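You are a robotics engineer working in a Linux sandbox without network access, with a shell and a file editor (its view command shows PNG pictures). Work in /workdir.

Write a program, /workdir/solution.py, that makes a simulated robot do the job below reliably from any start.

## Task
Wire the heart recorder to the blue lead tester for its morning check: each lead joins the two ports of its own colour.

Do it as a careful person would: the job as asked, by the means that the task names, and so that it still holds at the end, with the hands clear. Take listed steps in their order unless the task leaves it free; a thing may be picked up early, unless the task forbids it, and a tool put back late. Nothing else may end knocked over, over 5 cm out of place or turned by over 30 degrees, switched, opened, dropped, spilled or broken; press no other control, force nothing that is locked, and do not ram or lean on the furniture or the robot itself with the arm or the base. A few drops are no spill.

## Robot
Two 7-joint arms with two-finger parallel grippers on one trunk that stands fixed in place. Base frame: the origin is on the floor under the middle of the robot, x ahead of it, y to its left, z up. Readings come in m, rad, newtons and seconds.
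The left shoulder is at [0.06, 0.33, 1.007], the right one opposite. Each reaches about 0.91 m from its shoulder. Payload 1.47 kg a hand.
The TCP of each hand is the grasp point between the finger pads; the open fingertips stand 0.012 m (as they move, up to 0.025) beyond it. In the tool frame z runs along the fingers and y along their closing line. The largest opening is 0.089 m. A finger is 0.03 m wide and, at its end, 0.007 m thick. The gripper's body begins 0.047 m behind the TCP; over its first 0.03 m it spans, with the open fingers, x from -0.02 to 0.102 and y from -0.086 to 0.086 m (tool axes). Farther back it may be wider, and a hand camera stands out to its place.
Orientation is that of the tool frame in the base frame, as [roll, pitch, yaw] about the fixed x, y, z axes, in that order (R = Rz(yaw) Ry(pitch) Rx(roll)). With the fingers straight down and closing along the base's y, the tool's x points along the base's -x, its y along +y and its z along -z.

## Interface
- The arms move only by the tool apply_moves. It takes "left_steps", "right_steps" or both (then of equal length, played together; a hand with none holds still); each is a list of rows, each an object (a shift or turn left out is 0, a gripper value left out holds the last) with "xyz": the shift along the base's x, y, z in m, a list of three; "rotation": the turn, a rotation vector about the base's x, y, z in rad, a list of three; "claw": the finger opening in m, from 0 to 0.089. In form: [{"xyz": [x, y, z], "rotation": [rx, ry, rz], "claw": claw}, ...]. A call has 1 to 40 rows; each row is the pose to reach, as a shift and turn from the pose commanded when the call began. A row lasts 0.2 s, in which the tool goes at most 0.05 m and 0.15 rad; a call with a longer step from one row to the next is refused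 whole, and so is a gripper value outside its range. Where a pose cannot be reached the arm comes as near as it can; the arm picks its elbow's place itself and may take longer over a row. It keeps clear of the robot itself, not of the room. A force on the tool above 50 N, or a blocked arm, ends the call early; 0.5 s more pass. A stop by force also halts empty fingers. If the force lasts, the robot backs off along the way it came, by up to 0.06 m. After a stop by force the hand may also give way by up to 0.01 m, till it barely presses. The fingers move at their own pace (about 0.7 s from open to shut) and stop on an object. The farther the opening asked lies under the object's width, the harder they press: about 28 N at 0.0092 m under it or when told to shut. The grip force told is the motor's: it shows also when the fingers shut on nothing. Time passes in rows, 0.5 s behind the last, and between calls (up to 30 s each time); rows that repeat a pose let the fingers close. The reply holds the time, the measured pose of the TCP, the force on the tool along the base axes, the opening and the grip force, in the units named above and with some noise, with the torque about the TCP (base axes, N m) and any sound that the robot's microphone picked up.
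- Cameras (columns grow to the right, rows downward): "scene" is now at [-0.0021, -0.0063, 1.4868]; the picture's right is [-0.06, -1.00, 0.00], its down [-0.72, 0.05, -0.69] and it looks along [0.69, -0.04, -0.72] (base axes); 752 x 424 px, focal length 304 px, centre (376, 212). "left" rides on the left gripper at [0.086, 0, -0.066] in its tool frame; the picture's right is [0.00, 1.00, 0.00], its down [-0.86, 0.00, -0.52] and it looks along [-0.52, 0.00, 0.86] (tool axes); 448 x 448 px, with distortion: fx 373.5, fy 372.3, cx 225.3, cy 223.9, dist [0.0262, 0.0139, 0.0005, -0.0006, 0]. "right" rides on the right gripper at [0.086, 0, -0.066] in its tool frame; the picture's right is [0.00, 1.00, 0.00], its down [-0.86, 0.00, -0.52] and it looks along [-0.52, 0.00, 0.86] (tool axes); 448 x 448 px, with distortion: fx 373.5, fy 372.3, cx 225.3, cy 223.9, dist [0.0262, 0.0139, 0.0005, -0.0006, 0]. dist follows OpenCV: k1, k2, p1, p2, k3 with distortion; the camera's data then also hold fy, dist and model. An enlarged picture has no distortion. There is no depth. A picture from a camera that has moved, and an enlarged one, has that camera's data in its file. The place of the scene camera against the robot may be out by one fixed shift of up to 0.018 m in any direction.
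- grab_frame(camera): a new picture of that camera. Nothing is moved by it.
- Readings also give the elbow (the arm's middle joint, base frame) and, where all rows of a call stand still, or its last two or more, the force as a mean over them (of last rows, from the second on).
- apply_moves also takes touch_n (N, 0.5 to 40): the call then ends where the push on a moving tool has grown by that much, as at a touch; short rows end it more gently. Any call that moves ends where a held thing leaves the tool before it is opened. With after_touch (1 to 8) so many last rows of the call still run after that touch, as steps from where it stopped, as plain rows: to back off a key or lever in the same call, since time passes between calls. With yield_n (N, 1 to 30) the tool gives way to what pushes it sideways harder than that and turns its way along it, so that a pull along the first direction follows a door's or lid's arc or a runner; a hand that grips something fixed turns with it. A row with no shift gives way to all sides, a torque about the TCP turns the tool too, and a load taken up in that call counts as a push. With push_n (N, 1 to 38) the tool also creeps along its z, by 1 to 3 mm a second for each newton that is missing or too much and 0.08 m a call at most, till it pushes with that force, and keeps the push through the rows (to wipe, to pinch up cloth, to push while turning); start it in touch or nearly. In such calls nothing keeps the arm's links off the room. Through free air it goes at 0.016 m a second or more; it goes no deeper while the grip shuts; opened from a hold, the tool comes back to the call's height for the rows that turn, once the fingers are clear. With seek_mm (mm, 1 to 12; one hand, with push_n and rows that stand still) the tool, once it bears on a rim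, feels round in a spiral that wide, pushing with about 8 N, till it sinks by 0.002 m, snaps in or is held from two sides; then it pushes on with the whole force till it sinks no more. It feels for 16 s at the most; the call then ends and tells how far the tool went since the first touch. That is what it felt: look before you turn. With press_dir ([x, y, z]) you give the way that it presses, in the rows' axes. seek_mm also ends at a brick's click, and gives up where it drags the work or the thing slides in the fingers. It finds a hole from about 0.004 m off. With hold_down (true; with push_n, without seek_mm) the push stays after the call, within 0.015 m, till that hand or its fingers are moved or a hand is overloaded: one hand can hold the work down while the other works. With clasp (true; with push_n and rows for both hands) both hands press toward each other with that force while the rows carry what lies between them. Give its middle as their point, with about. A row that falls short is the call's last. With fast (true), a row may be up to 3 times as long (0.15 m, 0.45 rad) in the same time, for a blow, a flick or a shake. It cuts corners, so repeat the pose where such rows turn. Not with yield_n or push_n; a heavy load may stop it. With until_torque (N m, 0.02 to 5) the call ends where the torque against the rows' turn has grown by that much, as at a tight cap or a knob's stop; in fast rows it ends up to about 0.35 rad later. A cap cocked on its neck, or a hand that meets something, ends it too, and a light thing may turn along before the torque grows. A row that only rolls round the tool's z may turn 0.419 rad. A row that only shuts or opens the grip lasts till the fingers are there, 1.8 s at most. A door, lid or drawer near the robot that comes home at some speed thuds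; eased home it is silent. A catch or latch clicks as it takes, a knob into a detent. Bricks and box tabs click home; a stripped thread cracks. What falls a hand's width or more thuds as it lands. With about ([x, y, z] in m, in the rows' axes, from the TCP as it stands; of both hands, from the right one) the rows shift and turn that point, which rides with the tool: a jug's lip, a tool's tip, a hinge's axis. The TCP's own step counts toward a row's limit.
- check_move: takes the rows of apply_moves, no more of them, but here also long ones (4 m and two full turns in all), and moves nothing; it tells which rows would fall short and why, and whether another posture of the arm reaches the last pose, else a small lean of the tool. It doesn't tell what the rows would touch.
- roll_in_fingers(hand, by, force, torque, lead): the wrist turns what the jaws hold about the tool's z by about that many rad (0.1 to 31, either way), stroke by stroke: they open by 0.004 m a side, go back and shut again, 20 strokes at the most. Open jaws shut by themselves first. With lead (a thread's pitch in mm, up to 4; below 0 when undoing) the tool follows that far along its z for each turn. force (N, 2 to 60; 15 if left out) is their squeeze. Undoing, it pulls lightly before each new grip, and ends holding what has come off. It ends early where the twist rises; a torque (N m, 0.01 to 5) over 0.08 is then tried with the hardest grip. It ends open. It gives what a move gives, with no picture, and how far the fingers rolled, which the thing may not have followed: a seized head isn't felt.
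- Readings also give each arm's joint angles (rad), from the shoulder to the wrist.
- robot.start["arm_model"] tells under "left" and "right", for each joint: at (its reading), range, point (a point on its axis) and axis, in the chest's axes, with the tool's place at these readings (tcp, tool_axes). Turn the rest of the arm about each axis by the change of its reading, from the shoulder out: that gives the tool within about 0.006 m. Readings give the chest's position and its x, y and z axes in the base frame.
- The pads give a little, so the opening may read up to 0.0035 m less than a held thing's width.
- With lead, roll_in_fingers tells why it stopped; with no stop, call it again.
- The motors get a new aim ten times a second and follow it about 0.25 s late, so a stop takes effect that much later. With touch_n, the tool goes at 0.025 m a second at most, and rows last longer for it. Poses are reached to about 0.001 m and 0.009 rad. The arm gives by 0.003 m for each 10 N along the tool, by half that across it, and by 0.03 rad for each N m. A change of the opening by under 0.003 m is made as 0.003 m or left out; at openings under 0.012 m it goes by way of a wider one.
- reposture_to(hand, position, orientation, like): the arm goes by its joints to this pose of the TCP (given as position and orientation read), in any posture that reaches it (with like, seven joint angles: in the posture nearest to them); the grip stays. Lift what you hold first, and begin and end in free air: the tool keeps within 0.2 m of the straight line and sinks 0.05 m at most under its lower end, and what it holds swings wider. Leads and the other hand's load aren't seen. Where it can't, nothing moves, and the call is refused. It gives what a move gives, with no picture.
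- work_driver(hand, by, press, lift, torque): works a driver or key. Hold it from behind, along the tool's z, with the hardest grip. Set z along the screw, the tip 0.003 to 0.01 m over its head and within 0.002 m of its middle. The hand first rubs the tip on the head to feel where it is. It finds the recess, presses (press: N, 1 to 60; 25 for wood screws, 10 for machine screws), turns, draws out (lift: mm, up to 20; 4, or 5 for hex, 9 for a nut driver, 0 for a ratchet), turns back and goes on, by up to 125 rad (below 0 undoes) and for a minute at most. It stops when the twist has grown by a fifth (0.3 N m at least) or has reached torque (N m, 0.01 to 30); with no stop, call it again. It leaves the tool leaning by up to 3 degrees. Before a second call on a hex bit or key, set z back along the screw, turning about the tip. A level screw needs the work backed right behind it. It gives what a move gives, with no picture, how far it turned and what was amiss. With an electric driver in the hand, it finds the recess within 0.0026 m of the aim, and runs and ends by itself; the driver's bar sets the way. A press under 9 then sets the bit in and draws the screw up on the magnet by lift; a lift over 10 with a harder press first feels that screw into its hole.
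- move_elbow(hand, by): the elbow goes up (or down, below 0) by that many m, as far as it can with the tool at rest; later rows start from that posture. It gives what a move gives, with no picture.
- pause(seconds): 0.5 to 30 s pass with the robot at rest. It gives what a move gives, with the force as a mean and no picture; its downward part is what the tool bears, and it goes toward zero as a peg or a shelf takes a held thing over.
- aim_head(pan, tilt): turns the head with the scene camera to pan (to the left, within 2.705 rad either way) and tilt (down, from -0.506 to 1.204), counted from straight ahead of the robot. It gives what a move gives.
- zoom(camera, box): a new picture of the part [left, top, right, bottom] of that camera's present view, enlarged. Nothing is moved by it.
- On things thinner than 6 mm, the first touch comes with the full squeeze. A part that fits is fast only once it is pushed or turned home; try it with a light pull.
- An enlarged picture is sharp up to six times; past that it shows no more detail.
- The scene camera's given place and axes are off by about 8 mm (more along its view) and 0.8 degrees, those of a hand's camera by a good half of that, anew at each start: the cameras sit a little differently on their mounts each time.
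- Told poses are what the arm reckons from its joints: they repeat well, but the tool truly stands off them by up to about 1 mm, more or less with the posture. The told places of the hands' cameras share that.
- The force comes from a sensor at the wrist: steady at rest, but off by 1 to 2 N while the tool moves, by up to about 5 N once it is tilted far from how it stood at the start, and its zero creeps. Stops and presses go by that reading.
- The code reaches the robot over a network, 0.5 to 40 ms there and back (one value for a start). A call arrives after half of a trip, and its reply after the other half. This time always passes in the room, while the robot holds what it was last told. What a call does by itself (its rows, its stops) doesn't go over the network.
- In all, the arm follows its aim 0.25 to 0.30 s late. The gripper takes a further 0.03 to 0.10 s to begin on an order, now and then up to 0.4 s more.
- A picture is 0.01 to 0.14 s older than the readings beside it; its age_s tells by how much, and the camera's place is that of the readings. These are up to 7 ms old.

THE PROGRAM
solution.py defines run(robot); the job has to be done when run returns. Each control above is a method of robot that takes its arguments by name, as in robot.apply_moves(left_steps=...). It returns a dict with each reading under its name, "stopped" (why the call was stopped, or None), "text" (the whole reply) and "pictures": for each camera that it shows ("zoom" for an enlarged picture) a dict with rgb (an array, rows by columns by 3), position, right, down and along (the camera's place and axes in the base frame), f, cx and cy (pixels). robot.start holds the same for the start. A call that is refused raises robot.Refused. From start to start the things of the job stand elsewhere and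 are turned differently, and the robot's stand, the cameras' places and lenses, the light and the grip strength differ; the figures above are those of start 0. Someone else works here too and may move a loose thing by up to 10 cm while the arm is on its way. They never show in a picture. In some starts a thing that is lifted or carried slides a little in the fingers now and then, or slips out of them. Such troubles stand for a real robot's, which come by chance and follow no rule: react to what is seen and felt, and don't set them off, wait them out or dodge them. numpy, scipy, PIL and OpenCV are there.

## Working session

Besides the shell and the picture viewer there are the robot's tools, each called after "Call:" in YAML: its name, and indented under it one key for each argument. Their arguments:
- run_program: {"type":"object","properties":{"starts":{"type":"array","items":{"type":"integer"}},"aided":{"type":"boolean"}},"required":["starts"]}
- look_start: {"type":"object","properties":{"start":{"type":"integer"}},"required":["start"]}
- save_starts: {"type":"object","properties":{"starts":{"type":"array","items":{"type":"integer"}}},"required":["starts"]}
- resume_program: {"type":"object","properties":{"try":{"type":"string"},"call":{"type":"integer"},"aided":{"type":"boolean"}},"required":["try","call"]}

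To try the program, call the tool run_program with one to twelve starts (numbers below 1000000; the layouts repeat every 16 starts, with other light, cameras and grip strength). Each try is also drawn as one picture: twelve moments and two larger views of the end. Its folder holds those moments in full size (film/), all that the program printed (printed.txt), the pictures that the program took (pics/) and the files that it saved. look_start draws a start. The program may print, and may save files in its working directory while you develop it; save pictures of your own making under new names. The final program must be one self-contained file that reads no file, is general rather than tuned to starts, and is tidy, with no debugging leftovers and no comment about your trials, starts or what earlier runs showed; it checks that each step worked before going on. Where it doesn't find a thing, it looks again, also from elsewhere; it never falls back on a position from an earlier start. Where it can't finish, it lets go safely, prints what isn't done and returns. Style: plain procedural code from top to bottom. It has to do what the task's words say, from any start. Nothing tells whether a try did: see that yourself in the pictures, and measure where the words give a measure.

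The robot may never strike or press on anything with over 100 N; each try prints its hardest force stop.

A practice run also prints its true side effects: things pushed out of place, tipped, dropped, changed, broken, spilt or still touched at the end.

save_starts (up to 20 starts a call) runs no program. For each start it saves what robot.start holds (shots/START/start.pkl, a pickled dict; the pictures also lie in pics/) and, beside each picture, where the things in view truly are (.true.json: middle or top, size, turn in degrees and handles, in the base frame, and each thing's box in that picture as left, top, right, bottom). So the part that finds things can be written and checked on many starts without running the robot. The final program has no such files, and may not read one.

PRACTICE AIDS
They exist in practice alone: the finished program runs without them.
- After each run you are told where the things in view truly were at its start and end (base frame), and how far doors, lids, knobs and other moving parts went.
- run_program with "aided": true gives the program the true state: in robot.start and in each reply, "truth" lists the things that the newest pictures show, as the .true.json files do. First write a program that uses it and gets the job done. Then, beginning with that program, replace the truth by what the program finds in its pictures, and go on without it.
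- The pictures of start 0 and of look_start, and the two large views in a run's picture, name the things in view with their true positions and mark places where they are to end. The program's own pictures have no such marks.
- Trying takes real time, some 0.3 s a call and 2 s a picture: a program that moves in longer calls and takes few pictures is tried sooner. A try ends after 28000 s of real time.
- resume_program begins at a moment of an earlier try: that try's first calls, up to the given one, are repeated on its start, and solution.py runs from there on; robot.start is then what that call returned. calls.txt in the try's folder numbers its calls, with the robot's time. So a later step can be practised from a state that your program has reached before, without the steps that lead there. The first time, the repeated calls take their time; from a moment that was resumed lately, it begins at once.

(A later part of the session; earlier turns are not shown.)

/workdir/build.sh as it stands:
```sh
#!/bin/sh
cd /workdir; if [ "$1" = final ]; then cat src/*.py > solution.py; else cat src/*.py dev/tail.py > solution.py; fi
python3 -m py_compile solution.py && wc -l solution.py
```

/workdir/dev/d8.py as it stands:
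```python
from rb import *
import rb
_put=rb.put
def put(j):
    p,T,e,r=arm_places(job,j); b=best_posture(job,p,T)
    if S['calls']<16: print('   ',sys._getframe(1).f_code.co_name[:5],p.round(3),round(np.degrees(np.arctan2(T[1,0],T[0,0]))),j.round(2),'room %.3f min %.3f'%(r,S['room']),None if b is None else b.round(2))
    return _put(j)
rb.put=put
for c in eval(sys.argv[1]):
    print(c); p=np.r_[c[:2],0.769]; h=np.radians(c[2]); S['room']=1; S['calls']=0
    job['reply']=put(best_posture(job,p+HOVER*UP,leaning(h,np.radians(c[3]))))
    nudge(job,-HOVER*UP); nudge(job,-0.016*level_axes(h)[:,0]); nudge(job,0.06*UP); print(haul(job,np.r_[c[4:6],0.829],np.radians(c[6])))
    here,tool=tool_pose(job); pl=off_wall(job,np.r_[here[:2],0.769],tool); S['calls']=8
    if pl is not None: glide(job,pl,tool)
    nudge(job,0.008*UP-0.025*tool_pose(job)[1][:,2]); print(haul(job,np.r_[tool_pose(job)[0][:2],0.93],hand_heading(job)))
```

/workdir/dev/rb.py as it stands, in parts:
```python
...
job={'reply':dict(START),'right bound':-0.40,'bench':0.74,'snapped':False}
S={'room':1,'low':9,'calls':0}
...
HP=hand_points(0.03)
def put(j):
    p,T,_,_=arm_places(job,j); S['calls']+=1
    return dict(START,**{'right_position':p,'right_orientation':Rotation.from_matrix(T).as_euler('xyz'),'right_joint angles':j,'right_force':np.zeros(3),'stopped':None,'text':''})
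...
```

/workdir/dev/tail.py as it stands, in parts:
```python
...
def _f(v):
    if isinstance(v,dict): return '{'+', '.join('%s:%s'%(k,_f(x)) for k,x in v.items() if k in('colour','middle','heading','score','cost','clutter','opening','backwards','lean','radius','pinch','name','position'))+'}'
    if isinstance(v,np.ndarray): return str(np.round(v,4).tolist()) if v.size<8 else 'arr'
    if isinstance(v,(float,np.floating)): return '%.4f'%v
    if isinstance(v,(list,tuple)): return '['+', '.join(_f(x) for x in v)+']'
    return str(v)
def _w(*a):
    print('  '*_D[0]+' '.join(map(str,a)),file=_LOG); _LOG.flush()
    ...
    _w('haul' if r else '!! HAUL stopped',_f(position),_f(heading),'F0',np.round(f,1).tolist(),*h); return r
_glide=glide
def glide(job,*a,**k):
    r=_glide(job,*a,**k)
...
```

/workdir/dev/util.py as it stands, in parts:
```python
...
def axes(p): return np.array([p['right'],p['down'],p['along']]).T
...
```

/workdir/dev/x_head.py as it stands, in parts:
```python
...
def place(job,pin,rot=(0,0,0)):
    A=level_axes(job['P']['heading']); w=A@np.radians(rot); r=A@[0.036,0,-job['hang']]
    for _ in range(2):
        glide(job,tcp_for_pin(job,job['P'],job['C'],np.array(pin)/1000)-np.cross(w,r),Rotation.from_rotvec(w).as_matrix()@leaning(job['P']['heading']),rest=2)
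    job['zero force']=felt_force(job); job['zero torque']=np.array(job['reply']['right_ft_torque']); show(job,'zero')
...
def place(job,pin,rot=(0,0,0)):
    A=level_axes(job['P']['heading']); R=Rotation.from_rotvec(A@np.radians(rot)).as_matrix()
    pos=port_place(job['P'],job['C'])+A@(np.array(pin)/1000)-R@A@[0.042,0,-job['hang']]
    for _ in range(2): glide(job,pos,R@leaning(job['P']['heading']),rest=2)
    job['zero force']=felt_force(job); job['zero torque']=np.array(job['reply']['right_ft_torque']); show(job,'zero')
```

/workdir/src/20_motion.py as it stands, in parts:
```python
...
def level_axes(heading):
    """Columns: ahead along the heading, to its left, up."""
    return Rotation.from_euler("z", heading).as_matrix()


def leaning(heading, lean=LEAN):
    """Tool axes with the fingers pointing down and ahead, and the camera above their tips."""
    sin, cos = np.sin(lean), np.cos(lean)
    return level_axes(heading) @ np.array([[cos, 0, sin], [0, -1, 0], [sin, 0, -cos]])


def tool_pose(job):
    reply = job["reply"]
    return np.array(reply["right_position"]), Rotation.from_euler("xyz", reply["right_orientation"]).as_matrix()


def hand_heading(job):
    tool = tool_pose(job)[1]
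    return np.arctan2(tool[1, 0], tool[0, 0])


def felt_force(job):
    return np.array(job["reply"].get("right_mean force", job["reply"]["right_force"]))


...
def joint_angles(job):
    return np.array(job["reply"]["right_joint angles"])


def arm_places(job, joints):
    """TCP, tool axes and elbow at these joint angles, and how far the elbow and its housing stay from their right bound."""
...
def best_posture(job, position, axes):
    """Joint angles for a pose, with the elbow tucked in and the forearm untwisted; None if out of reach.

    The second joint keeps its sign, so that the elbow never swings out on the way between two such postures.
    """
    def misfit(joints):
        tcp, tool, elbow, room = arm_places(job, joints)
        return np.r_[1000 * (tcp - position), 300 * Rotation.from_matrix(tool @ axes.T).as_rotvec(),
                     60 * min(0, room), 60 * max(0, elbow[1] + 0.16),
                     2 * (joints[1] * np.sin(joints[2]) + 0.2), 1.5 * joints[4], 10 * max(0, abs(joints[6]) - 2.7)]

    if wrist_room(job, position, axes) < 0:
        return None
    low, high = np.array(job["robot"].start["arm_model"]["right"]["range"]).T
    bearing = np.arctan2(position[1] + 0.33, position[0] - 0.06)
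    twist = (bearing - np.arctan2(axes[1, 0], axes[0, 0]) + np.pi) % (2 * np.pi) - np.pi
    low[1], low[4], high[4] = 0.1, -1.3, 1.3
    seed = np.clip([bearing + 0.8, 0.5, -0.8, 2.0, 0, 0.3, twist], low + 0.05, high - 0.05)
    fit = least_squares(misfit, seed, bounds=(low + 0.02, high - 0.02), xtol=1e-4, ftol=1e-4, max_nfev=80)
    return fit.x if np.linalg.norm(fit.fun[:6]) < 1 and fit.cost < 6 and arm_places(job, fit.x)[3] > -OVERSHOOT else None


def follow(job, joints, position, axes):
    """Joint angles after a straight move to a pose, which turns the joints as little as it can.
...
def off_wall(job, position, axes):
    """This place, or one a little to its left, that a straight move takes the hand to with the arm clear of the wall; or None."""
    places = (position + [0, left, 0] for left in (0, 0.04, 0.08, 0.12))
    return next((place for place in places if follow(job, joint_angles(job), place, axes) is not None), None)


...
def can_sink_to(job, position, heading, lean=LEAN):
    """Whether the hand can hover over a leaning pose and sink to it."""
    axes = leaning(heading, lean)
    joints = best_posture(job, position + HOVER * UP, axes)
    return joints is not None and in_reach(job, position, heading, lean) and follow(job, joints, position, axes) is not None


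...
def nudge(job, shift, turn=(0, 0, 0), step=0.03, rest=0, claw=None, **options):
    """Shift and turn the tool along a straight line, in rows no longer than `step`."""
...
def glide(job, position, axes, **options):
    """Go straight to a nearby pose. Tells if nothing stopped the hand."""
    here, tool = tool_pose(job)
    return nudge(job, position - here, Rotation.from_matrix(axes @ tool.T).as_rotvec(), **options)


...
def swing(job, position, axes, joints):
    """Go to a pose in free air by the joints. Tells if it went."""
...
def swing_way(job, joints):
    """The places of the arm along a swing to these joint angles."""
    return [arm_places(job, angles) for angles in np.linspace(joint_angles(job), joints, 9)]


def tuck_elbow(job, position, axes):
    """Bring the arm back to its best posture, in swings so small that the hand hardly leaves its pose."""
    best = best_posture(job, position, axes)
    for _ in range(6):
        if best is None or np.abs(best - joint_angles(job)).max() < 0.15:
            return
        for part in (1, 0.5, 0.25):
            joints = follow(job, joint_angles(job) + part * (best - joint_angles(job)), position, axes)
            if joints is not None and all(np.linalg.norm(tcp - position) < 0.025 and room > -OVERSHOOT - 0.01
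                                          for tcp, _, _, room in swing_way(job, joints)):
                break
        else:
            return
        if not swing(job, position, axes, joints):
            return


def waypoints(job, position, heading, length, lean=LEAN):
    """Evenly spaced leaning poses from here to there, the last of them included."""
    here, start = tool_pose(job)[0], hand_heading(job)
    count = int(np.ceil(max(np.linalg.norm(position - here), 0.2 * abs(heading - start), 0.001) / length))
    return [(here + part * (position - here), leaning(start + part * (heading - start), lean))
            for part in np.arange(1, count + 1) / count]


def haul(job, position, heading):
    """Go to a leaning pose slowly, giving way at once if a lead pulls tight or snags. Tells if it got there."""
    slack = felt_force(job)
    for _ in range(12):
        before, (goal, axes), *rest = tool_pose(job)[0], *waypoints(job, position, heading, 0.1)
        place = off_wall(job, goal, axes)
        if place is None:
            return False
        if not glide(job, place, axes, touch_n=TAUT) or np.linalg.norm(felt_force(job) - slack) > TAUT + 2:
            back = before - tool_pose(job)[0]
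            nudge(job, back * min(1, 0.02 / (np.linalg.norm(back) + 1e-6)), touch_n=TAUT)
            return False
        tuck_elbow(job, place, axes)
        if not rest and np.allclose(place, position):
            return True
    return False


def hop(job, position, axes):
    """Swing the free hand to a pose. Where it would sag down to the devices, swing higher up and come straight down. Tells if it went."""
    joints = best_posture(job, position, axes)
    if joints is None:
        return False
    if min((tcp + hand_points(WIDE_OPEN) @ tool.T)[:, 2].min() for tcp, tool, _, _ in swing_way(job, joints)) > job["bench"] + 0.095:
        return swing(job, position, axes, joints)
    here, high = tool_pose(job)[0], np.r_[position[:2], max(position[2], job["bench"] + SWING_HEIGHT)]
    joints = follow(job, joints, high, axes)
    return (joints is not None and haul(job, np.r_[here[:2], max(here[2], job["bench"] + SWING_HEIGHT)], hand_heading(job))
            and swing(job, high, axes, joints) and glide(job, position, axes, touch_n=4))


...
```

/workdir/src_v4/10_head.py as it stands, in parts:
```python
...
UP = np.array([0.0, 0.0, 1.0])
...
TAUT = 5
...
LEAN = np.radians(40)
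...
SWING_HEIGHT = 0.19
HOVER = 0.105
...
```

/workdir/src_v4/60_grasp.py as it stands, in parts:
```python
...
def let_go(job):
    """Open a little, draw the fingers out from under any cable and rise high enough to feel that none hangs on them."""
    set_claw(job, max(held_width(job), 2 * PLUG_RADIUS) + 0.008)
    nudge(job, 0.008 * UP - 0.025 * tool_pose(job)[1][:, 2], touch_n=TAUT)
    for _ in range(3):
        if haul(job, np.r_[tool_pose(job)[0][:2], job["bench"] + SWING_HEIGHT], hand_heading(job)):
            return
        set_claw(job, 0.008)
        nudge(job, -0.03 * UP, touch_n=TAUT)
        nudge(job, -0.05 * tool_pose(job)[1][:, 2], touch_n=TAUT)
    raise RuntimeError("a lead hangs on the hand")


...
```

```bash
cd /workdir; python3 - <<'E'
p='src/20_motion.py'; s=open(p).read()
a=s.index('def tuck_elbow'); b=s.index('def waypoints')
s=s[:a]+'''def tuck_elbow(job, position, axes):
    """Bring the arm back to its best posture, in swings so small that the TCP hardly leaves its place."""
    def misfit(joints, near):
        tcp, _, _, room = arm_places(job, joints)
        return np.r_[1000 * (tcp - position), 30 * min(0, room), joints - near]

    best = best_posture(job, position, axes)
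    if best is None or np.abs(best - joint_angles(job)).max() < 0.15:
        return
    stray = max(np.linalg.norm(tcp - position) for tcp, _, _, _ in swing_way(job, best))
    for near in np.linspace(joint_angles(job), best, int(np.sqrt(stray / 0.02)) + 2)[1:-1]:
        joints = least_squares(misfit, near, args=(near,)).x
        swing(job, position, arm_places(job, joints)[1], joints)
    swing(job, position, axes, best)


'''+s[b:]
s=s.replace("low[1], low[4], high[4] = 0.1, -1.3, 1.3","low[1], low[3], low[4], high[4] = 0.1, 0.8, -1.3, 1.3")
open(p,'w').write(s)
E
cd dev; cat > d9.py <<'E'
from rb import *
import rb
G=haul.__globals__; _t=G['tuck_elbow']; _s=G['swing']; W=[]; T=[]
def sw(job,position,axes,joints):
    W.extend(swing_way(job,joints)); return _s(job,position,axes,joints)
G['swing']=sw
def tuck(job,position,axes):
    W.clear(); j=joint_angles(job); _t(job,position,axes)
    if W:
        d=np.array([w[0]-position for w in W])
        T.append((np.linalg.norm(d,axis=1).max(),d[:,2].min(),min(w[3] for w in W),max(np.degrees(Rotation.from_matrix(w[1]@axes.T).magnitude()) for w in W),len(W)/9,min((w[0]+HP@w[1].T)[:,2].min() for w in W)-0.74,*position[:2],np.degrees(hand_heading(job)),j[4]))
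G['tuck_elbow']=tuck
rng=np.random.default_rng(int(sys.argv[1])); t0=time.time(); n=0; rooms=[]
while time.time()-t0<150:
    p=np.array([rng.uniform(0.52,0.72),rng.uniform(-0.42,0.15),0.769]); h=rng.uniform(-2,2); lean=LEAN
    q=np.array([rng.uniform(0.52,0.66),rng.uniform(-0.36,0.12),0.769]); g=rng.uniform(-1.7,1.7) if n%2 else rng.uniform(-0.4,0.1)
    if np.linalg.norm(p-q)>0.25 or not (can_sink_to(job,p,h,lean) and can_sink_to(job,q,g)): continue
    n+=1; S['room']=1
    job['reply']=put(best_posture(job,p+HOVER*UP,leaning(h,lean)))
    nudge(job,-HOVER*UP); nudge(job,-0.016*level_axes(h)[:,0]); nudge(job,0.06*UP)
    ok=haul(job,np.r_[q[:2],0.829],g); c=[*p[:2].round(3).tolist(),round(np.degrees(h)),40,*q[:2].round(3).tolist(),round(np.degrees(g))]
    if not ok: print('FAIL',c,tool_pose(job)[0].round(3),round(np.degrees(hand_heading(job))),joint_angles(job).round(2))
    here,tool=tool_pose(job); pl=off_wall(job,np.r_[here[:2],0.769],tool)
    if pl is not None: glide(job,pl,tool)
    nudge(job,0.008*UP-0.025*tool_pose(job)[1][:,2])
    if not haul(job,np.r_[tool_pose(job)[0][:2],0.93],hand_heading(job)): print('RISE FAIL',c,tool_pose(job)[0].round(3),joint_angles(job).round(2))
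    rooms.append(S['room'])
T=np.array(T); print(n,len(T),np.sort(rooms)[:5])
for k,sg in((0,-1),(2,1),(3,-1),(5,1)): print(k); print(T[np.argsort(sg*T[:,k])[:4]].round(3))
E
(python3 d9.py 1 > o1.txt &  python3 d9.py 2 > o2.txt; wait); cat o1.txt o2.txt
```

```text
FAIL [0.711, -0.03, 48, 40, 0.66, -0.251, 20] [ 0.66  -0.171  0.829] 20 [ 0.09  0.49  0.09  2.18 -0.37 -0.23  0.2 ]
FAIL [0.536, -0.086, -104, 40, 0.588, -0.102, 88] [ 0.574 -0.093  0.829] 33 [ 0.37  0.4  -0.13  2.33 -0.78 -0.36  0.53]
RISE FAIL [0.693, -0.216, -66, 40, 0.612, -0.053, -88] [ 0.611 -0.037  0.863] [ 0.71  1.15 -0.03  0.64 -0.52  1.8   2.23]
FAIL [0.573, -0.31, -89, 40, 0.558, -0.076, 80] [0.561 0.008 0.829] 52 [-0.09  0.55  0.72  2.23  0.34 -0.18 -0.82]
FAIL [0.563, -0.087, -71, 40, 0.612, -0.128, 62] [ 0.602 -0.077  0.829] 36 [ 0.12  0.47  0.16  2.22 -0.71 -0.26  0.37]
372 1158 [-0.1146 -0.0565 -0.0509 -0.0468 -0.0446]
0
[[ 0.047 -0.011 -0.002 39.995  4.     0.048  0.548 -0.122 85.124 -1.874]
 [ 0.045 -0.01  -0.002 36.088  4.     0.049  0.58  -0.112 78.183 -1.951]
 [ 0.043 -0.011 -0.045 30.57   3.     0.047  0.529 -0.096 72.027 -2.012]
 [ 0.032 -0.    -0.003 11.194  3.     0.159  0.561 -0.102 33.207 -2.176]]
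2
[[ 0.005 -0.001 -0.045  0.46   1.     0.16   0.612 -0.319 -4.472 -0.496]
 [ 0.043 -0.011 -0.045 30.57   3.     0.047  0.529 -0.096 72.027 -2.012]
 [ 0.01  -0.    -0.044  0.422  1.     0.161  0.591 -0.305 -2.929 -0.552]
 [ 0.014 -0.    -0.044  1.503  1.     0.059  0.612 -0.06  43.942  0.221]]
3
[[ 0.047 -0.011 -0.002 39.995  4.     0.048  0.548 -0.122 85.124 -1.874]
 [ 0.045 -0.01  -0.002 36.088  4.     0.049  0.58  -0.112 78.183 -1.951]
 [ 0.043 -0.011 -0.045 30.57   3.     0.047  0.529 -0.096 72.027 -2.012]
 [ 0.022 -0.006 -0.002 17.906  3.     0.051  0.541 -0.238 18.968  2.318]]
5
[[  0.025  -0.022  -0.031  12.516   2.      0.036   0.602  -0.095  14.59    1.181]
 [  0.018  -0.017   0.148   2.893   1.      0.042   0.641   0.031  -6.605   0.208]
 [  0.018  -0.016   0.145   2.743   1.      0.043   0.615  -0.07  -30.022   0.1  ]
 [  0.017  -0.016  -0.021   2.156   1.      0.043   0.581  -0.056  52.589   1.559]]
FAIL [0.572, 0.107, 86, 40, 0.583, -0.096, 39] [ 0.583 -0.056  0.829] 39 [ 0.09  0.46  0.26  2.27 -0.55 -0.26  0.19]
FAIL [0.693, -0.092, 52, 40, 0.607, -0.293, 1] [ 0.658 -0.168  0.829] 35 [-0.12  0.52  0.49  2.01  1.29  0.01 -1.67]
FAIL [0.699, -0.106, 64, 40, 0.556, -0.211, -13] [ 0.647 -0.151  0.829] 38 [-0.12  0.51  0.52  2.03  1.29  0.02 -1.7 ]
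355 1144 [-0.0506 -0.0502 -0.0448 -0.0445 -0.0441]
0
[[ 0.049 -0.012 -0.024 39.613  4.     0.048  0.566 -0.162 77.811 -1.974]
 [ 0.03  -0.015 -0.028 15.388  3.     0.144  0.526 -0.163 24.422 -2.28 ]
 [ 0.03  -0.005 -0.018 12.331  3.     0.155  0.593 -0.322  3.332 -2.128]
 [ 0.027 -0.01  -0.033 26.652  4.     0.048  0.577 -0.137 62.349 -1.758]]
2
[[ 0.003 -0.002 -0.045  0.372  1.     0.057  0.574 -0.137 33.899 -0.768]
 [ 0.008 -0.007 -0.045  1.352  1.     0.052  0.559  0.027 72.848  0.273]
 [ 0.011 -0.002 -0.044  6.02   2.     0.091  0.571 -0.066 39.081 -0.668]
 [ 0.009  0.    -0.044  0.749  1.     0.161  0.552 -0.283  5.343  0.325]]
3
[[ 0.049 -0.012 -0.024 39.613  4.     0.048  0.566 -0.162 77.811 -1.974]
 [ 0.027 -0.01  -0.033 26.652  4.     0.048  0.577 -0.137 62.349 -1.758]
 [ 0.02  -0.006 -0.003 16.898  3.     0.052  0.539 -0.26  10.866  2.523]
 [ 0.024 -0.008 -0.033 15.742  3.     0.049  0.576 -0.205 26.006  2.234]]
5
[[  0.018  -0.017   0.15    2.818   1.      0.042   0.646   0.092   4.112   0.206]
 [  0.017  -0.016   0.156   3.136   1.      0.043   0.573   0.086   6.151   0.264]
 [  0.017  -0.015  -0.027   1.955   1.      0.044   0.601  -0.092  52.129   1.533]
 [  0.015  -0.015   0.148   2.685   1.      0.044   0.611  -0.016 -13.066   0.213]]
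```

```bash
cd /workdir; python3 - <<'E'
p='src/20_motion.py'; s=open(p).read()
s=s.replace('''    """This place, or one a little to its left, that a straight move takes the hand to with the arm clear of the wall; or None."""
    places = (position + [0, left, 0] for left in (0, 0.04, 0.08, 0.12))''','''    """This place, or one a little beside it, that a straight move takes the hand to with the arm clear of the wall; or None."""
    places = (position + [0, left, 0] for left in (0, 0.04, 0.08, 0.12, -0.04))''')
s=s.replace('''def hop(job, position, axes):''','''def rise(job):
    """Go up to where the hand can swing freely. Tells if it got there, with no lead holding it down."""
    here, height = tool_pose(job)[0], job["bench"] + SWING_HEIGHT
    if here[2] < height - 0.01:
        haul(job, np.r_[here[:2], height], hand_heading(job))
    return tool_pose(job)[0][2] >= height - 0.01


def hop(job, position, axes):''')
s=s.replace('''    here, high = tool_pose(job)[0], np.r_[position[:2], max(position[2], job["bench"] + SWING_HEIGHT)]
    joints = follow(job, joints, high, axes)
    return (joints is not None and haul(job, np.r_[here[:2], max(here[2], job["bench"] + SWING_HEIGHT)], hand_heading(job))
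            and swing(job, high, axes, joints) and glide(job, position, axes, touch_n=4))''','''    high = np.r_[position[:2], max(position[2], job["bench"] + SWING_HEIGHT)]
    joints = follow(job, joints, high, axes)
    return joints is not None and rise(job) and swing(job, high, axes, joints) and glide(job, position, axes, touch_n=4)''')
open(p,'w').write(s)
p='src/60_grasp.py'; s=open(p).read()
s=s.replace('''        if haul(job, np.r_[tool_pose(job)[0][:2], job["bench"] + SWING_HEIGHT], hand_heading(job)):''','''        if rise(job):''')
open(p,'w').write(s)
p='dev/d9.py'; s=open(p).read()
s=s.replace("if not haul(job,np.r_[tool_pose(job)[0][:2],0.93],hand_heading(job)):","if not rise(job):")
s=s.replace("    rooms.append(S['room'])","    rooms.append(S['room'])\n    if S['room']<-0.052: print('ROOM',S['room'],c)")
s=s.replace("for k,sg in","for k,sg in () and ")
open(p,'w').write(s)
E
cd dev; (python3 d9.py 1 > o1.txt &  python3 d9.py 3 > o2.txt; wait); cat o1.txt o2.txt
```

```text
ROOM -0.056494437547927656 [0.699, -0.179, 21, 40, 0.523, -0.037, 3]
ROOM -0.11456999018543856 [0.697, -0.046, 95, 40, 0.57, -0.16, -12]
FAIL [0.711, -0.03, 48, 40, 0.66, -0.251, 20] [ 0.66  -0.171  0.829] 20 [ 0.09  0.49  0.09  2.18 -0.37 -0.23  0.2 ]
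FAIL [0.536, -0.086, -104, 40, 0.588, -0.102, 88] [ 0.574 -0.093  0.829] 33 [ 0.37  0.4  -0.13  2.33 -0.78 -0.36  0.53]
FAIL [0.573, -0.31, -89, 40, 0.558, -0.076, 80] [0.561 0.008 0.829] 52 [-0.09  0.55  0.72  2.23  0.34 -0.18 -0.82]
FAIL [0.563, -0.087, -71, 40, 0.612, -0.128, 62] [ 0.602 -0.077  0.829] 36 [ 0.12  0.47  0.16  2.22 -0.71 -0.26  0.37]
369 1150 [-0.1146 -0.0565 -0.0509 -0.0468 -0.0446]
FAIL [0.623, -0.329, -13, 40, 0.642, -0.089, 91] [ 0.616 -0.226  0.829] 13 [ 0.43  0.41 -0.41  2.35 -0.69 -0.37  0.62]
FAIL [0.641, -0.406, -39, 40, 0.623, -0.16, 64] [ 0.626 -0.238  0.829] 12 [ 0.42  0.44 -0.45  2.3  -0.81 -0.38  0.74]
RISE FAIL [0.583, -0.154, -13, 40, 0.589, -0.316, 3] [ 0.573 -0.317  0.863] [ 0.78  0.28 -0.98  2.5  -0.97 -0.4   0.91]
363 1135 [-0.0486 -0.0466 -0.0451 -0.045  -0.0442]
```

```bash
cd /workdir/dev; sed -i "s/print(haul(job,np.r_\[tool_pose(job)\[0\]\[:2\],0.93\],hand_heading(job)))/print(rise(job))/" d8.py; python3 d8.py "[[0.697, -0.046, 95, 40, 0.57, -0.16, -12],[0.583, -0.154, -13, 40, 0.589, -0.316, 3],[0.536, -0.086, -104, 40, 0.588, -0.102, 88]]"
```

```text
[0.697, -0.046, 95, 40, 0.57, -0.16, -12]
    <modu [ 0.697 -0.046  0.874] 95 [ 0.19  0.83  0.06  1.23  0.74  1.1  -1.78] room -0.001 min 1.000 [ 0.19  0.83  0.06  1.23  0.74  1.1  -1.78]
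    apply [ 0.697 -0.046  0.769] 95 [ 0.19  1.    0.09  1.22  0.78  0.97 -1.9 ] room 0.004 min -0.001 [ 0.16  1.01  0.13  1.23  0.74  0.96 -1.89]
    apply [ 0.698 -0.062  0.769] 95 [ 0.16  1.    0.08  1.23  0.78  0.98 -1.92] room -0.003 min -0.003 [ 0.17  1.    0.06  1.23  0.8   0.99 -1.93]
    apply [ 0.698 -0.062  0.829] 95 [ 0.16  0.89  0.07  1.25  0.76  1.05 -1.86] room -0.006 min -0.006 [ 0.19  0.89  0.03  1.25  0.79  1.07 -1.87]
    apply [ 0.666 -0.086  0.829] 68 [ 0.2   0.6   0.09  1.78  1.05  0.58 -1.78] room -0.004 min -0.007 [ 0.21  0.6   0.07  1.78  1.06  0.58 -1.79]
    apply [ 0.634 -0.111  0.829] 42 [ 0.25  0.46  0.17  2.01  1.49  0.14 -1.78] room 0.009 min -0.007 [-0.06  0.51  0.53  2.03  1.28  0.   -1.68]
    repos [ 0.634 -0.111  0.829] 42 [-0.06  0.51  0.53  2.03  1.29 -0.   -1.68] room -0.026 min -0.026 [-0.06  0.51  0.53  2.03  1.28  0.   -1.68]
    apply [ 0.602 -0.055  0.829] 15 [-0.11  0.87  1.03  1.92  1.29 -0.83 -1.41] room 0.015 min -0.053 [ 0.96  0.51 -0.48  2.24  0.01 -0.22  0.35]
    repos [ 0.602 -0.055  0.829] 21 [ 0.41  0.56  0.26  2.22  0.7  -0.57 -0.53] room 0.063 min -0.053 [ 0.99  0.57 -0.49  2.29  0.06 -0.47  0.27]
    repos [ 0.602 -0.055  0.829] 15 [ 0.96  0.51 -0.48  2.24  0.01 -0.22  0.35] room 0.102 min -0.053 [ 0.96  0.51 -0.48  2.24  0.01 -0.22  0.35]
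    apply [ 0.586 -0.108  0.829] 1 [ 1.27  0.53 -0.77  2.35  0.21 -0.19  0.44] room 0.132 min -0.053 [ 1.28  0.53 -0.82  2.35  0.04 -0.19  0.59]
    repos [ 0.586 -0.108  0.829] 1 [ 1.28  0.53 -0.82  2.35  0.04 -0.19  0.59] room 0.131 min -0.053 [ 1.28  0.53 -0.82  2.35  0.04 -0.19  0.59]
    apply [ 0.57  -0.16   0.829] -12 [ 1.49  0.59 -1.03  2.43  0.18 -0.12  0.69] room 0.157 min -0.053 [ 1.48  0.58 -1.08  2.44 -0.14 -0.12  0.96]
    repos [ 0.57  -0.16   0.829] -12 [ 1.48  0.58 -1.08  2.44 -0.14 -0.12  0.96] room 0.149 min -0.053 [ 1.48  0.58 -1.08  2.44 -0.14 -0.12  0.96]
True
    apply [ 0.57  -0.16   0.769] -12 [ 1.33  0.74 -0.91  2.4  -0.11 -0.25  1.03] room 0.187 min -0.053 [ 1.04  0.66 -0.4   2.25  1.17 -0.35 -0.24]
    apply [ 0.554 -0.157  0.796] -12 [ 1.46  0.66 -1.02  2.47 -0.1  -0.2   1.01] room 0.176 min -0.053 [ 1.45  0.65 -0.95  2.47  0.15 -0.2   0.79]
    apply [ 0.554 -0.157  0.863] -12 [ 1.7   0.51 -1.28  2.48 -0.13 -0.03  0.93] room 0.132 min -0.053 [ 1.71  0.52 -1.27  2.48 -0.04 -0.03  0.86]
    apply [ 0.554 -0.157  0.93 ] -12 [ 2.03  0.42 -1.63  2.45 -0.15  0.16  0.86] room 0.091 min -0.053 [ 2.03  0.43 -1.63  2.45 -0.1   0.16  0.83]
True
[0.583, -0.154, -13, 40, 0.589, -0.316, 3]
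    <modu [ 0.583 -0.154  0.874] -13 [ 1.59  0.51 -1.2   2.38 -0.07  0.03  0.86] room 0.131 min 1.000 [ 1.59  0.51 -1.2   2.38 -0.07  0.03  0.86]
    apply [ 0.583 -0.154  0.769] -13 [ 1.3   0.76 -0.87  2.35 -0.01 -0.21  0.96] room 0.188 min 0.137 [ 1.28  0.75 -0.8   2.34  0.25 -0.21  0.72]
    apply [ 0.567 -0.15   0.769] -13 [ 1.36  0.75 -0.9   2.39  0.01 -0.22  0.97] room 0.195 min 0.137 [ 1.34  0.73 -0.8   2.38  0.36 -0.22  0.65]
    apply [ 0.567 -0.15   0.829] -13 [ 1.52  0.6  -1.08  2.42 -0.02 -0.08  0.9 ] room 0.161 min 0.137 [ 1.5   0.59 -1.11  2.41 -0.3  -0.08  1.14]
    apply [ 0.578 -0.233  0.829] -5 [ 1.14  0.45 -0.95  2.52 -0.25 -0.32  0.71] room 0.078 min 0.078 [ 1.06  0.41 -0.8   2.53  0.04 -0.32  0.44]
    repos [ 0.578 -0.233  0.829] -5 [ 1.06  0.41 -0.8   2.53  0.04 -0.32  0.44] room 0.067 min 0.067 [ 1.06  0.41 -0.8   2.53  0.04 -0.32  0.44]
    apply [ 0.589 -0.316  0.829] 3 [ 0.39  0.34 -0.5   2.51 -0.53 -0.42  0.49] room -0.023 min -0.023 [ 0.54  0.38 -0.69  2.48 -0.71 -0.46  0.69]
    repos [ 0.589 -0.316  0.829] 3 [ 0.54  0.38 -0.69  2.48 -0.71 -0.46  0.69] room -0.004 min -0.023 [ 0.54  0.38 -0.69  2.48 -0.71 -0.46  0.69]
True
    apply [ 0.589 -0.316  0.769] 3 [ 0.54  0.63 -0.67  2.44 -0.58 -0.65  0.67] room 0.032 min -0.023 [ 0.37  0.56 -0.46  2.47 -0.42 -0.6   0.45]
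    apply [ 0.573 -0.317  0.796] 3 [ 0.59  0.5  -0.73  2.52 -0.61 -0.6   0.64] room 0.020 min -0.023 [ 0.46  0.45 -0.57  2.54 -0.48 -0.56  0.49]
    apply [ 0.573 -0.317  0.863] 3 [ 0.59  0.2  -0.74  2.54 -0.75 -0.34  0.66] room -0.028 min -0.028 [ 0.78  0.28 -0.98  2.5  -0.98 -0.4   0.91]
    repos [ 0.573 -0.317  0.863] 3 [ 0.78  0.28 -0.98  2.49 -0.98 -0.4   0.91] room -0.005 min -0.028 [ 0.78  0.28 -0.98  2.5  -0.98 -0.4   0.91]
False
[0.536, -0.086, -104, 40, 0.588, -0.102, 88]
    <modu [ 0.536 -0.086  0.874] -104 [ 0.83  0.79 -0.26  1.24 -0.26  1.67  2.46] room 0.143 min 1.000 [ 0.83  0.79 -0.26  1.24 -0.26  1.67  2.46]
    apply [ 0.536 -0.086  0.769] -104 [ 0.81  0.94 -0.24  1.29 -0.24  1.48  2.52] room 0.159 min 0.144 [ 0.73  0.93 -0.11  1.29 -0.34  1.5   2.57]
    apply [ 0.54  -0.07   0.769] -104 [ 0.82  0.99 -0.23  1.19 -0.23  1.53  2.52] room 0.166 min 0.144 [ 0.7   0.98 -0.04  1.19 -0.37  1.56  2.6 ]
    apply [ 0.54  -0.07   0.829] -104 [ 0.83  0.9  -0.24  1.18 -0.24  1.63  2.49] room 0.157 min 0.144 [ 0.75  0.89 -0.12  1.18 -0.33  1.64  2.53]
    apply [ 0.547 -0.075  0.829] -77 [ 0.89  0.68 -0.23  1.57 -0.5   1.27  2.27] room 0.145 min 0.144 [ 0.93  0.69 -0.27  1.58 -0.47  1.27  2.25]
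    apply [ 0.554 -0.079  0.829] -49 [ 0.9   0.49 -0.23  1.91 -0.78  0.9   2.1 ] room 0.111 min 0.111 [ 1.23  0.56 -0.6   1.94 -0.56  0.8   1.97]
    repos [ 0.554 -0.079  0.829] -49 [ 1.23  0.56 -0.6   1.94 -0.56  0.8   1.97] room 0.150 min 0.111 [ 1.23  0.56 -0.6   1.94 -0.56  0.8   1.97]
    apply [ 0.56  -0.084  0.829] -22 [ 1.24  0.44 -0.71  2.17 -0.93  0.37  1.85] room 0.111 min 0.111 [ 1.46  0.55 -0.94  2.21 -0.65  0.27  1.66]
    repos [ 0.56  -0.084  0.829] -22 [ 1.46  0.55 -0.94  2.21 -0.65  0.27  1.66] room 0.149 min 0.111 [ 1.46  0.55 -0.94  2.21 -0.65  0.27  1.66]
    apply [ 0.567 -0.088  0.829] 6 [ 1.36  0.57 -1.04  2.3  -0.92 -0.24  1.44] room 0.136 min 0.111 [ 1.31  0.5  -0.8   2.39  0.04 -0.22  0.54]
    repos [ 0.567 -0.088  0.829] 6 [ 1.31  0.5  -0.8   2.39  0.04 -0.22  0.54] room 0.128 min 0.111 [ 1.31  0.5  -0.8   2.39  0.04 -0.22  0.54]
    apply [ 0.574 -0.093  0.829] 33 [ 0.38  0.4  -0.14  2.33 -0.78 -0.36  0.53] room 0.002 min 0.002 [ 0.28  0.39 -0.01  2.35 -0.64 -0.34  0.38]
    repos [ 0.574 -0.093  0.829] 33 [ 0.28  0.39 -0.01  2.35 -0.64 -0.34  0.38] room -0.007 min -0.007 [ 0.28  0.39 -0.01  2.35 -0.64 -0.34  0.38]
False
    apply [ 0.574 -0.093  0.769] 33 [ 0.42  0.58 -0.13  2.32 -0.5  -0.5   0.28] room 0.027 min -0.007 [ 0.23  0.57  0.12  2.35 -0.25 -0.47 -0.01]
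    apply [ 0.561 -0.102  0.796] 33 [ 0.39  0.46 -0.12  2.4  -0.54 -0.46  0.3 ] room 0.012 min -0.007 [ 0.26  0.46  0.04  2.42 -0.39 -0.44  0.13]
    apply [ 0.561 -0.102  0.863] 33 [ 0.09  0.27  0.15  2.39 -0.82 -0.26  0.51] room -0.032 min -0.032 [ 0.49  0.3  -0.32  2.29 -1.25 -0.34  0.98]
    repos [ 0.561 -0.102  0.863] 33 [ 0.48  0.3  -0.32  2.29 -1.25 -0.34  0.98] room -0.004 min -0.032 [ 0.49  0.3  -0.32  2.29 -1.25 -0.34  0.98]
    apply [ 0.561 -0.102  0.93 ] 33 [ 0.68  0.25 -0.5   1.99 -2.18 -0.42  2.  ] room 0.002 min -0.032 [ 1.53  0.12 -1.02  2.33  1.17  0.13 -1.15]
    repos [ 0.561 -0.102  0.93 ] 33 [ 0.97  0.17 -0.81  2.36 -1.16 -0.37  0.95] room -0.003 min -0.032 None
    repos [ 0.561 -0.102  0.93 ] 30 [ 1.29  0.07 -0.85  2.43  0.07 -0.01 -0.1 ] room -0.001 min -0.032 [ 1.6   0.12 -1.1   2.41  0.5   0.01 -0.44]
    repos [ 0.561 -0.102  0.93 ] 33 [ 1.53  0.12 -1.02  2.32  1.17  0.13 -1.15] room 0.022 min -0.032 [ 1.53  0.12 -1.02  2.33  1.17  0.13 -1.15]
True
```

```bash
cd /workdir; python3 - <<'E'
p='src/20_motion.py'; s=open(p).read()
a=s.index('def haul'); b=s.index('def hop')
s=s[:a]+'''def tow(job, position, axes, slack):
    """Go straight to a nearby pose slowly, giving way at once if a lead pulls tight or snags. Tells if it got there."""
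    before = tool_pose(job)[0]
    if glide(job, position, axes, touch_n=TAUT) and np.linalg.norm(felt_force(job) - slack) < TAUT + 2:
        tuck_elbow(job, position, axes)
        return True
    back = before - tool_pose(job)[0]
    nudge(job, back * min(1, 0.02 / (np.linalg.norm(back) + 1e-6)), touch_n=TAUT)
    return False


def haul(job, position, heading):
    """Tow what is held to a leaning pose, going round where the arm would near the wall. Tells if it got there."""
    slack = felt_force(job)
    for _ in range(12):
        (goal, axes), *rest = waypoints(job, position, heading, 0.1)
        place = off_wall(job, goal, axes)
        if place is None or not tow(job, place, axes, slack):
            return False
        if not rest and np.allclose(place, position):
            return True
    return False


def rise(job):
    """Go up to where the hand can swing freely. Tells if no lead held it down."""
    slack, here = felt_force(job), tool_pose(job)[0]
    top = np.r_[here[:2], job["bench"] + SWING_HEIGHT]
    for goal, axes in waypoints(job, top, hand_heading(job), 0.1) if here[2] < top[2] - 0.005 else []:
        place = off_wall(job, goal, axes)
        if not tow(job, goal if place is None else place, axes, slack):
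            return False
    return True


'''+s[b:]
s=s.replace('''one a little beside it, that''','''one a little to its left, that''').replace("(0, 0.04, 0.08, 0.12, -0.04)","(0, 0.04, 0.08, 0.12)")
open(p,'w').write(s)
p='dev/tail.py'; s=open(p).read()
s=s.replace("_glide=glide\n","""_rise=rise
def rise(job):
    job['_h']=[]; f=felt_force(job); r=_rise(job); h=job.pop('_h')
    _w('rise' if r else '!! RISE stopped','F0',np.round(f,1).tolist(),*h); return r
_tuck=tuck_elbow
def tuck_elbow(job,*a):
    n=_N[0]; j=joint_angles(job); _tuck(job,*a)
    if _N[0]-n>1: _w('!! big tuck #%d'%n,_N[0]-n,_f(a[0]),j.round(2).tolist(),joint_angles(job).round(2).tolist())
_off=off_wall
def off_wall(job,*a):
    r=_off(job,*a)
    if r is None or not np.allclose(r,a[0]): _w('!! detour #%d'%_N[0],_f(a[0]),_f(r))
    return r
_glide=glide
""")
open(p,'w').write(s)
E
cd dev; (python3 d9.py 4 > o1.txt &  python3 d9.py 3 > o2.txt; wait); cat o1.txt o2.txt; cd ..; ./build.sh
```

```text
FAIL [0.68, -0.283, -85, 40, 0.647, -0.154, 68] [ 0.658 -0.191  0.829] 17 [ 0.32  0.52 -0.3   2.07 -1.11 -0.3   1.  ]
ROOM -0.06653706748601163 [0.701, -0.158, 30, 40, 0.653, -0.085, 2]
FAIL [0.527, -0.395, -66, 40, 0.63, -0.197, 32] [ 0.63  -0.117  0.829] 32 [-0.16  0.52  0.59  2.22  0.42 -0.22 -0.74]
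FAIL [0.71, -0.289, -22, 40, 0.58, -0.126, 77] [ 0.637 -0.124  0.829] 28 [ 0.06  0.49  0.2   2.21 -0.35 -0.24  0.1 ]
FAIL [0.549, -0.105, -25, 40, 0.652, -0.2, 35] [ 0.652 -0.16   0.829] 35 [-0.11  0.52  0.51  2.02  1.34 -0.02 -1.7 ]
FAIL [0.58, 0.132, 52, 40, 0.536, -0.046, 52] [ 0.536 -0.006  0.829] 52 [-0.2   0.52  0.83  2.33  0.36 -0.23 -0.85]
341 1084 [-0.0665 -0.0518 -0.0499 -0.0494 -0.0454]
FAIL [0.623, -0.329, -13, 40, 0.642, -0.089, 91] [ 0.616 -0.226  0.829] 13 [ 0.43  0.41 -0.41  2.35 -0.69 -0.37  0.62]
FAIL [0.641, -0.406, -39, 40, 0.623, -0.16, 64] [ 0.626 -0.238  0.829] 12 [ 0.42  0.44 -0.45  2.3  -0.81 -0.38  0.74]
ROOM -0.06318815059015892 [0.583, -0.154, -13, 40, 0.589, -0.316, 3]
336 1052 [-0.0632 -0.0486 -0.0466 -0.0451 -0.045 ]
1367 solution.py
```

Call:
run_program:
  starts: [33,34,36,39]

```text
start 33: the program ran to its end; ended at 1071 s after 558 calls; force stops 0; side effects: none; picture: runs/034_start33/film.png
truly, at the start (base frame, m): green lead middle [0.558, -0.301, 0.742]; green plug middle [0.565, -0.108, 0.746], turned -2.0 degrees; green plug middle [0.563, -0.495, 0.746], turned 8.0 degrees; white lead middle [0.596, -0.225, 0.742]; white plug middle [0.584, -0.03, 0.746], turned 5.0 degrees; white plug middle [0.595, -0.418, 0.746], turned -3.0 degrees; red lead middle [0.641, -0.352, 0.742]; red plug middle [0.614, -0.157, 0.746], turned 14.0 degrees; red plug middle [0.667, -0.546, 0.746], turned 14.0 degrees; black lead middle [0.618, -0.113, 0.742]; black plug middle [0.544, 0.069, 0.746], turned 24.0 degrees; black plug middle [0.672, -0.301, 0.746], turned 24.0 degrees; round tape measure middle [0.6, 0.08, 0.749], turned -90.0 degrees; rounds card middle [0.645, 0.178, 0.797], turned 180.0 degrees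; small ward tablet middle [0.645, 0.255, 0.802], turned 180.0 degrees; thick memo pad middle [0.695, 0.073, 0.748], turned -87.0 degrees
truly, at the end (base frame, m): green lead middle [0.625, -0.281, 0.765]; green plug middle [0.706, -0.145, 0.782], turned -82.0 degrees; green plug middle [0.706, -0.408, 0.782], turned -98.0 degrees; white lead middle [0.627, -0.203, 0.761]; white plug middle [0.701, -0.061, 0.782], turned 84.0 degrees; white plug middle [0.711, -0.324, 0.782], turned 101.0 degrees; red lead middle [0.656, -0.292, 0.76]; red plug middle [0.708, -0.186, 0.782], turned -87.0 degrees; red plug middle [0.709, -0.367, 0.782], turned -98.0 degrees; black lead middle [0.615, -0.185, 0.759]; black plug middle [0.703, -0.103, 0.782], turned 79.0 degrees; black plug middle [0.713, -0.283, 0.782], turned 92.0 degrees; lead tester middle [0.792, -0.35, 0.783], turned -93.0 degrees; orange clipboard pen flap middle [0.588, 0.46, 0.793], turned to 90.0 degrees (shut 0.0, open 91.0)
truly, parts that move: orange clipboard pen flap turns from 0 (shut) to 91 (open) degrees: 90 at the start, 90 to 90 on the way, 90 at the end
Done: each lead joins the two ports of its colour.

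start 34: the program ran to its end; ended at 1152 s after 617 calls; force stops 0; side effects: none; picture: runs/034_start34/film.png
truly, at the start (base frame, m): green lead middle [0.669, -0.386, 0.742]; green plug middle [0.669, -0.19, 0.746], turned 6.0 degrees; green plug middle [0.669, -0.582, 0.746], turned 6.0 degrees; white lead middle [0.56, -0.229, 0.742]; white plug middle [0.542, -0.034, 0.746], turned 11.0 degrees; white plug middle [0.578, -0.424, 0.746], turned 11.0 degrees; red lead middle [0.633, -0.307, 0.743]; red plug middle [0.63, -0.111, 0.746], turned 4.0 degrees; red plug middle [0.632, -0.503, 0.746], turned 5.0 degrees; black lead middle [0.622, -0.192, 0.742]; black plug middle [0.595, 0.002, 0.746], turned 14.0 degrees; black plug middle [0.649, -0.386, 0.746], turned 15.0 degrees; round tape measure middle [0.6, 0.08, 0.749], turned -90.0 degrees; rounds card middle [0.645, 0.178, 0.797], turned 180.0 degrees; thick memo pad middle [0.695, 0.073, 0.748], turned -87.0 degrees; small ward tablet middle [0.645, 0.255, 0.802], turned 180.0 degrees
truly, at the end (base frame, m): green lead middle [0.615, -0.294, 0.761]; green plug middle [0.691, -0.16, 0.782], turned -86.0 degrees; white lead middle [0.62, -0.213, 0.766]; white plug middle [0.688, -0.076, 0.782], turned 55.0 degrees; red lead middle [0.61, -0.32, 0.76]; red plug middle [0.692, -0.202, 0.782], turned -84.0 degrees; black lead middle [0.609, -0.206, 0.757]; black plug middle [0.689, -0.118, 0.782], turned -79.0 degrees; round tape measure middle [0.6, 0.08, 0.749], turned -90.0 degrees; thick memo pad middle [0.695, 0.073, 0.748], turned -87.0 degrees; rounds card middle [0.645, 0.178, 0.797], turned 180.0 degrees; heart recorder middle [0.822, -0.135, 0.783], turned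 -88.0 degrees; desk file holder middle [0.645, 0.22, 0.76], turned -90.0 degrees; small ward tablet middle [0.645, 0.255, 0.802], turned 180.0 degrees; orange clipboard pen flap middle [0.588, 0.46, 0.793], turned to 90.0 degrees (shut 0.0, open 91.0); chart marker middle [0.791, 0.145, 0.758], turned -90.0 degrees
truly, parts that move: orange clipboard pen flap turns from 0 (shut) to 91 (open) degrees: 90 at the start, 90 to 90 on the way, 90 at the end
Done: each lead joins the two ports of its colour.

start 36: the program ran to its end; ended at 3459 s after 1836 calls; force stops 0; side effects: w red lead a on the floor; w red lead b on the floor; picture: runs/034_start36/film.png
truly, at the start (base frame, m): green lead middle [0.561, -0.173, 0.742]; green plug middle [0.55, 0.023, 0.746], turned 9.0 degrees; green plug middle [0.572, -0.368, 0.746], turned 10.0 degrees; white lead middle [0.565, 0.006, 0.742]; white plug middle [0.534, 0.2, 0.746], turned 12.0 degrees; white plug middle [0.582, -0.189, 0.746], turned 13.0 degrees; red lead middle [0.656, -0.162, 0.743]; red plug middle [0.629, 0.031, 0.746], turned 12.0 degrees; red plug middle [0.663, -0.357, 0.746], turned 14.0 degrees; black lead middle [0.619, -0.027, 0.743]; black plug middle [0.59, 0.159, 0.746], turned 16.0 degrees; black plug middle [0.634, -0.216, 0.746], turned -5.0 degrees; round tape measure middle [0.6, 0.23, 0.749], turned -90.0 degrees; rounds card middle [0.645, 0.329, 0.797], turned -180.0 degrees
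truly, at the end (base frame, m): green lead middle [0.609, -0.134, 0.76]; green plug middle [0.67, -0.015, 0.782], turned 85.0 degrees; green plug middle [0.718, -0.262, 0.782], turned -116.0 degrees; white lead middle [0.631, -0.064, 0.762]; white plug middle [0.669, 0.069, 0.782], turned 86.0 degrees; white plug middle [0.751, -0.185, 0.782], turned 130.0 degrees; red lead middle [0.323, -0.294, 0.014]; red plug middle [0.473, -0.317, 0.006], turned 136.0 degrees; black lead middle [0.588, -0.102, 0.753]; black plug middle [0.669, 0.027, 0.782], turned -88.0 degrees; black plug middle [0.574, -0.283, 0.749], turned -178.0 degrees; lead tester middle [0.818, -0.236, 0.783], turned -113.0 degrees; heart recorder middle [0.801, 0.007, 0.783], turned -90.0 degrees; small ward tablet middle [0.645, 0.405, 0.802], turned -180.0 degrees
Not done: the red lead isn't in the recorder; the red lead isn't in the tester; the black lead isn't in the tester.

start 39: the program ran to its end; ended at 26 s after 14 calls; force stops 0; side effects: none; picture: runs/034_start39/film.png
truly, at the start (base frame, m): green lead middle [0.536, -0.26, 0.742]; green plug middle [0.534, -0.064, 0.746], turned 6.0 degrees; green plug middle [0.538, -0.456, 0.746], turned 7.0 degrees; white lead middle [0.669, -0.251, 0.742]; white plug middle [0.682, -0.057, 0.746], turned 2.0 degrees; white plug middle [0.656, -0.445, 0.746], turned 3.0 degrees; red lead middle [0.618, -0.155, 0.742]; red plug middle [0.618, 0.041, 0.746], turned 6.0 degrees; red plug middle [0.617, -0.351, 0.746], turned 6.0 degrees; black lead middle [0.652, -0.181, 0.744]; black plug middle [0.648, 0.013, 0.746], turned -1.0 degrees; black plug middle [0.661, -0.375, 0.746], turned -175.0 degrees; round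 tape measure middle [0.6, 0.13, 0.749], turned -90.0 degrees; rounds card middle [0.645, 0.228, 0.797], turned 180.0 degrees
truly, at the end (base frame, m): green lead middle [0.536, -0.26, 0.742]; green plug middle [0.534, -0.064, 0.746], turned 6.0 degrees; white lead middle [0.669, -0.251, 0.742]; white plug middle [0.682, -0.057, 0.746], turned 2.0 degrees; red lead middle [0.618, -0.155, 0.742]; red plug middle [0.618, 0.041, 0.746], turned 6.0 degrees; black lead middle [0.652, -0.181, 0.744]; black plug middle [0.648, 0.013, 0.746], turned -1.0 degrees; round tape measure middle [0.6, 0.13, 0.749], turned -90.0 degrees; thick memo pad middle [0.695, 0.123, 0.748], turned -87.0 degrees; heart recorder middle [0.835, -0.077, 0.783], turned -88.0 degrees; lead tester middle [0.758, -0.296, 0.782], turned -91.0 degrees; rounds card middle [0.645, 0.228, 0.797], turned 180.0 degrees; chart marker middle [0.791, 0.195, 0.758], turned -90.0 degrees; desk file holder middle [0.645, 0.27, 0.76], turned -90.0 degrees; chart marker middle [0.835, 0.195, 0.758], turned -90.0 degrees
truly, parts that move: orange clipboard pen flap turns from 0 (shut) to 91 (open) degrees: 90 at the start, 90 to 90 on the way, 90 at the end
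Not done: the two rows of ports weren't found, and no lead is plugged in.
```

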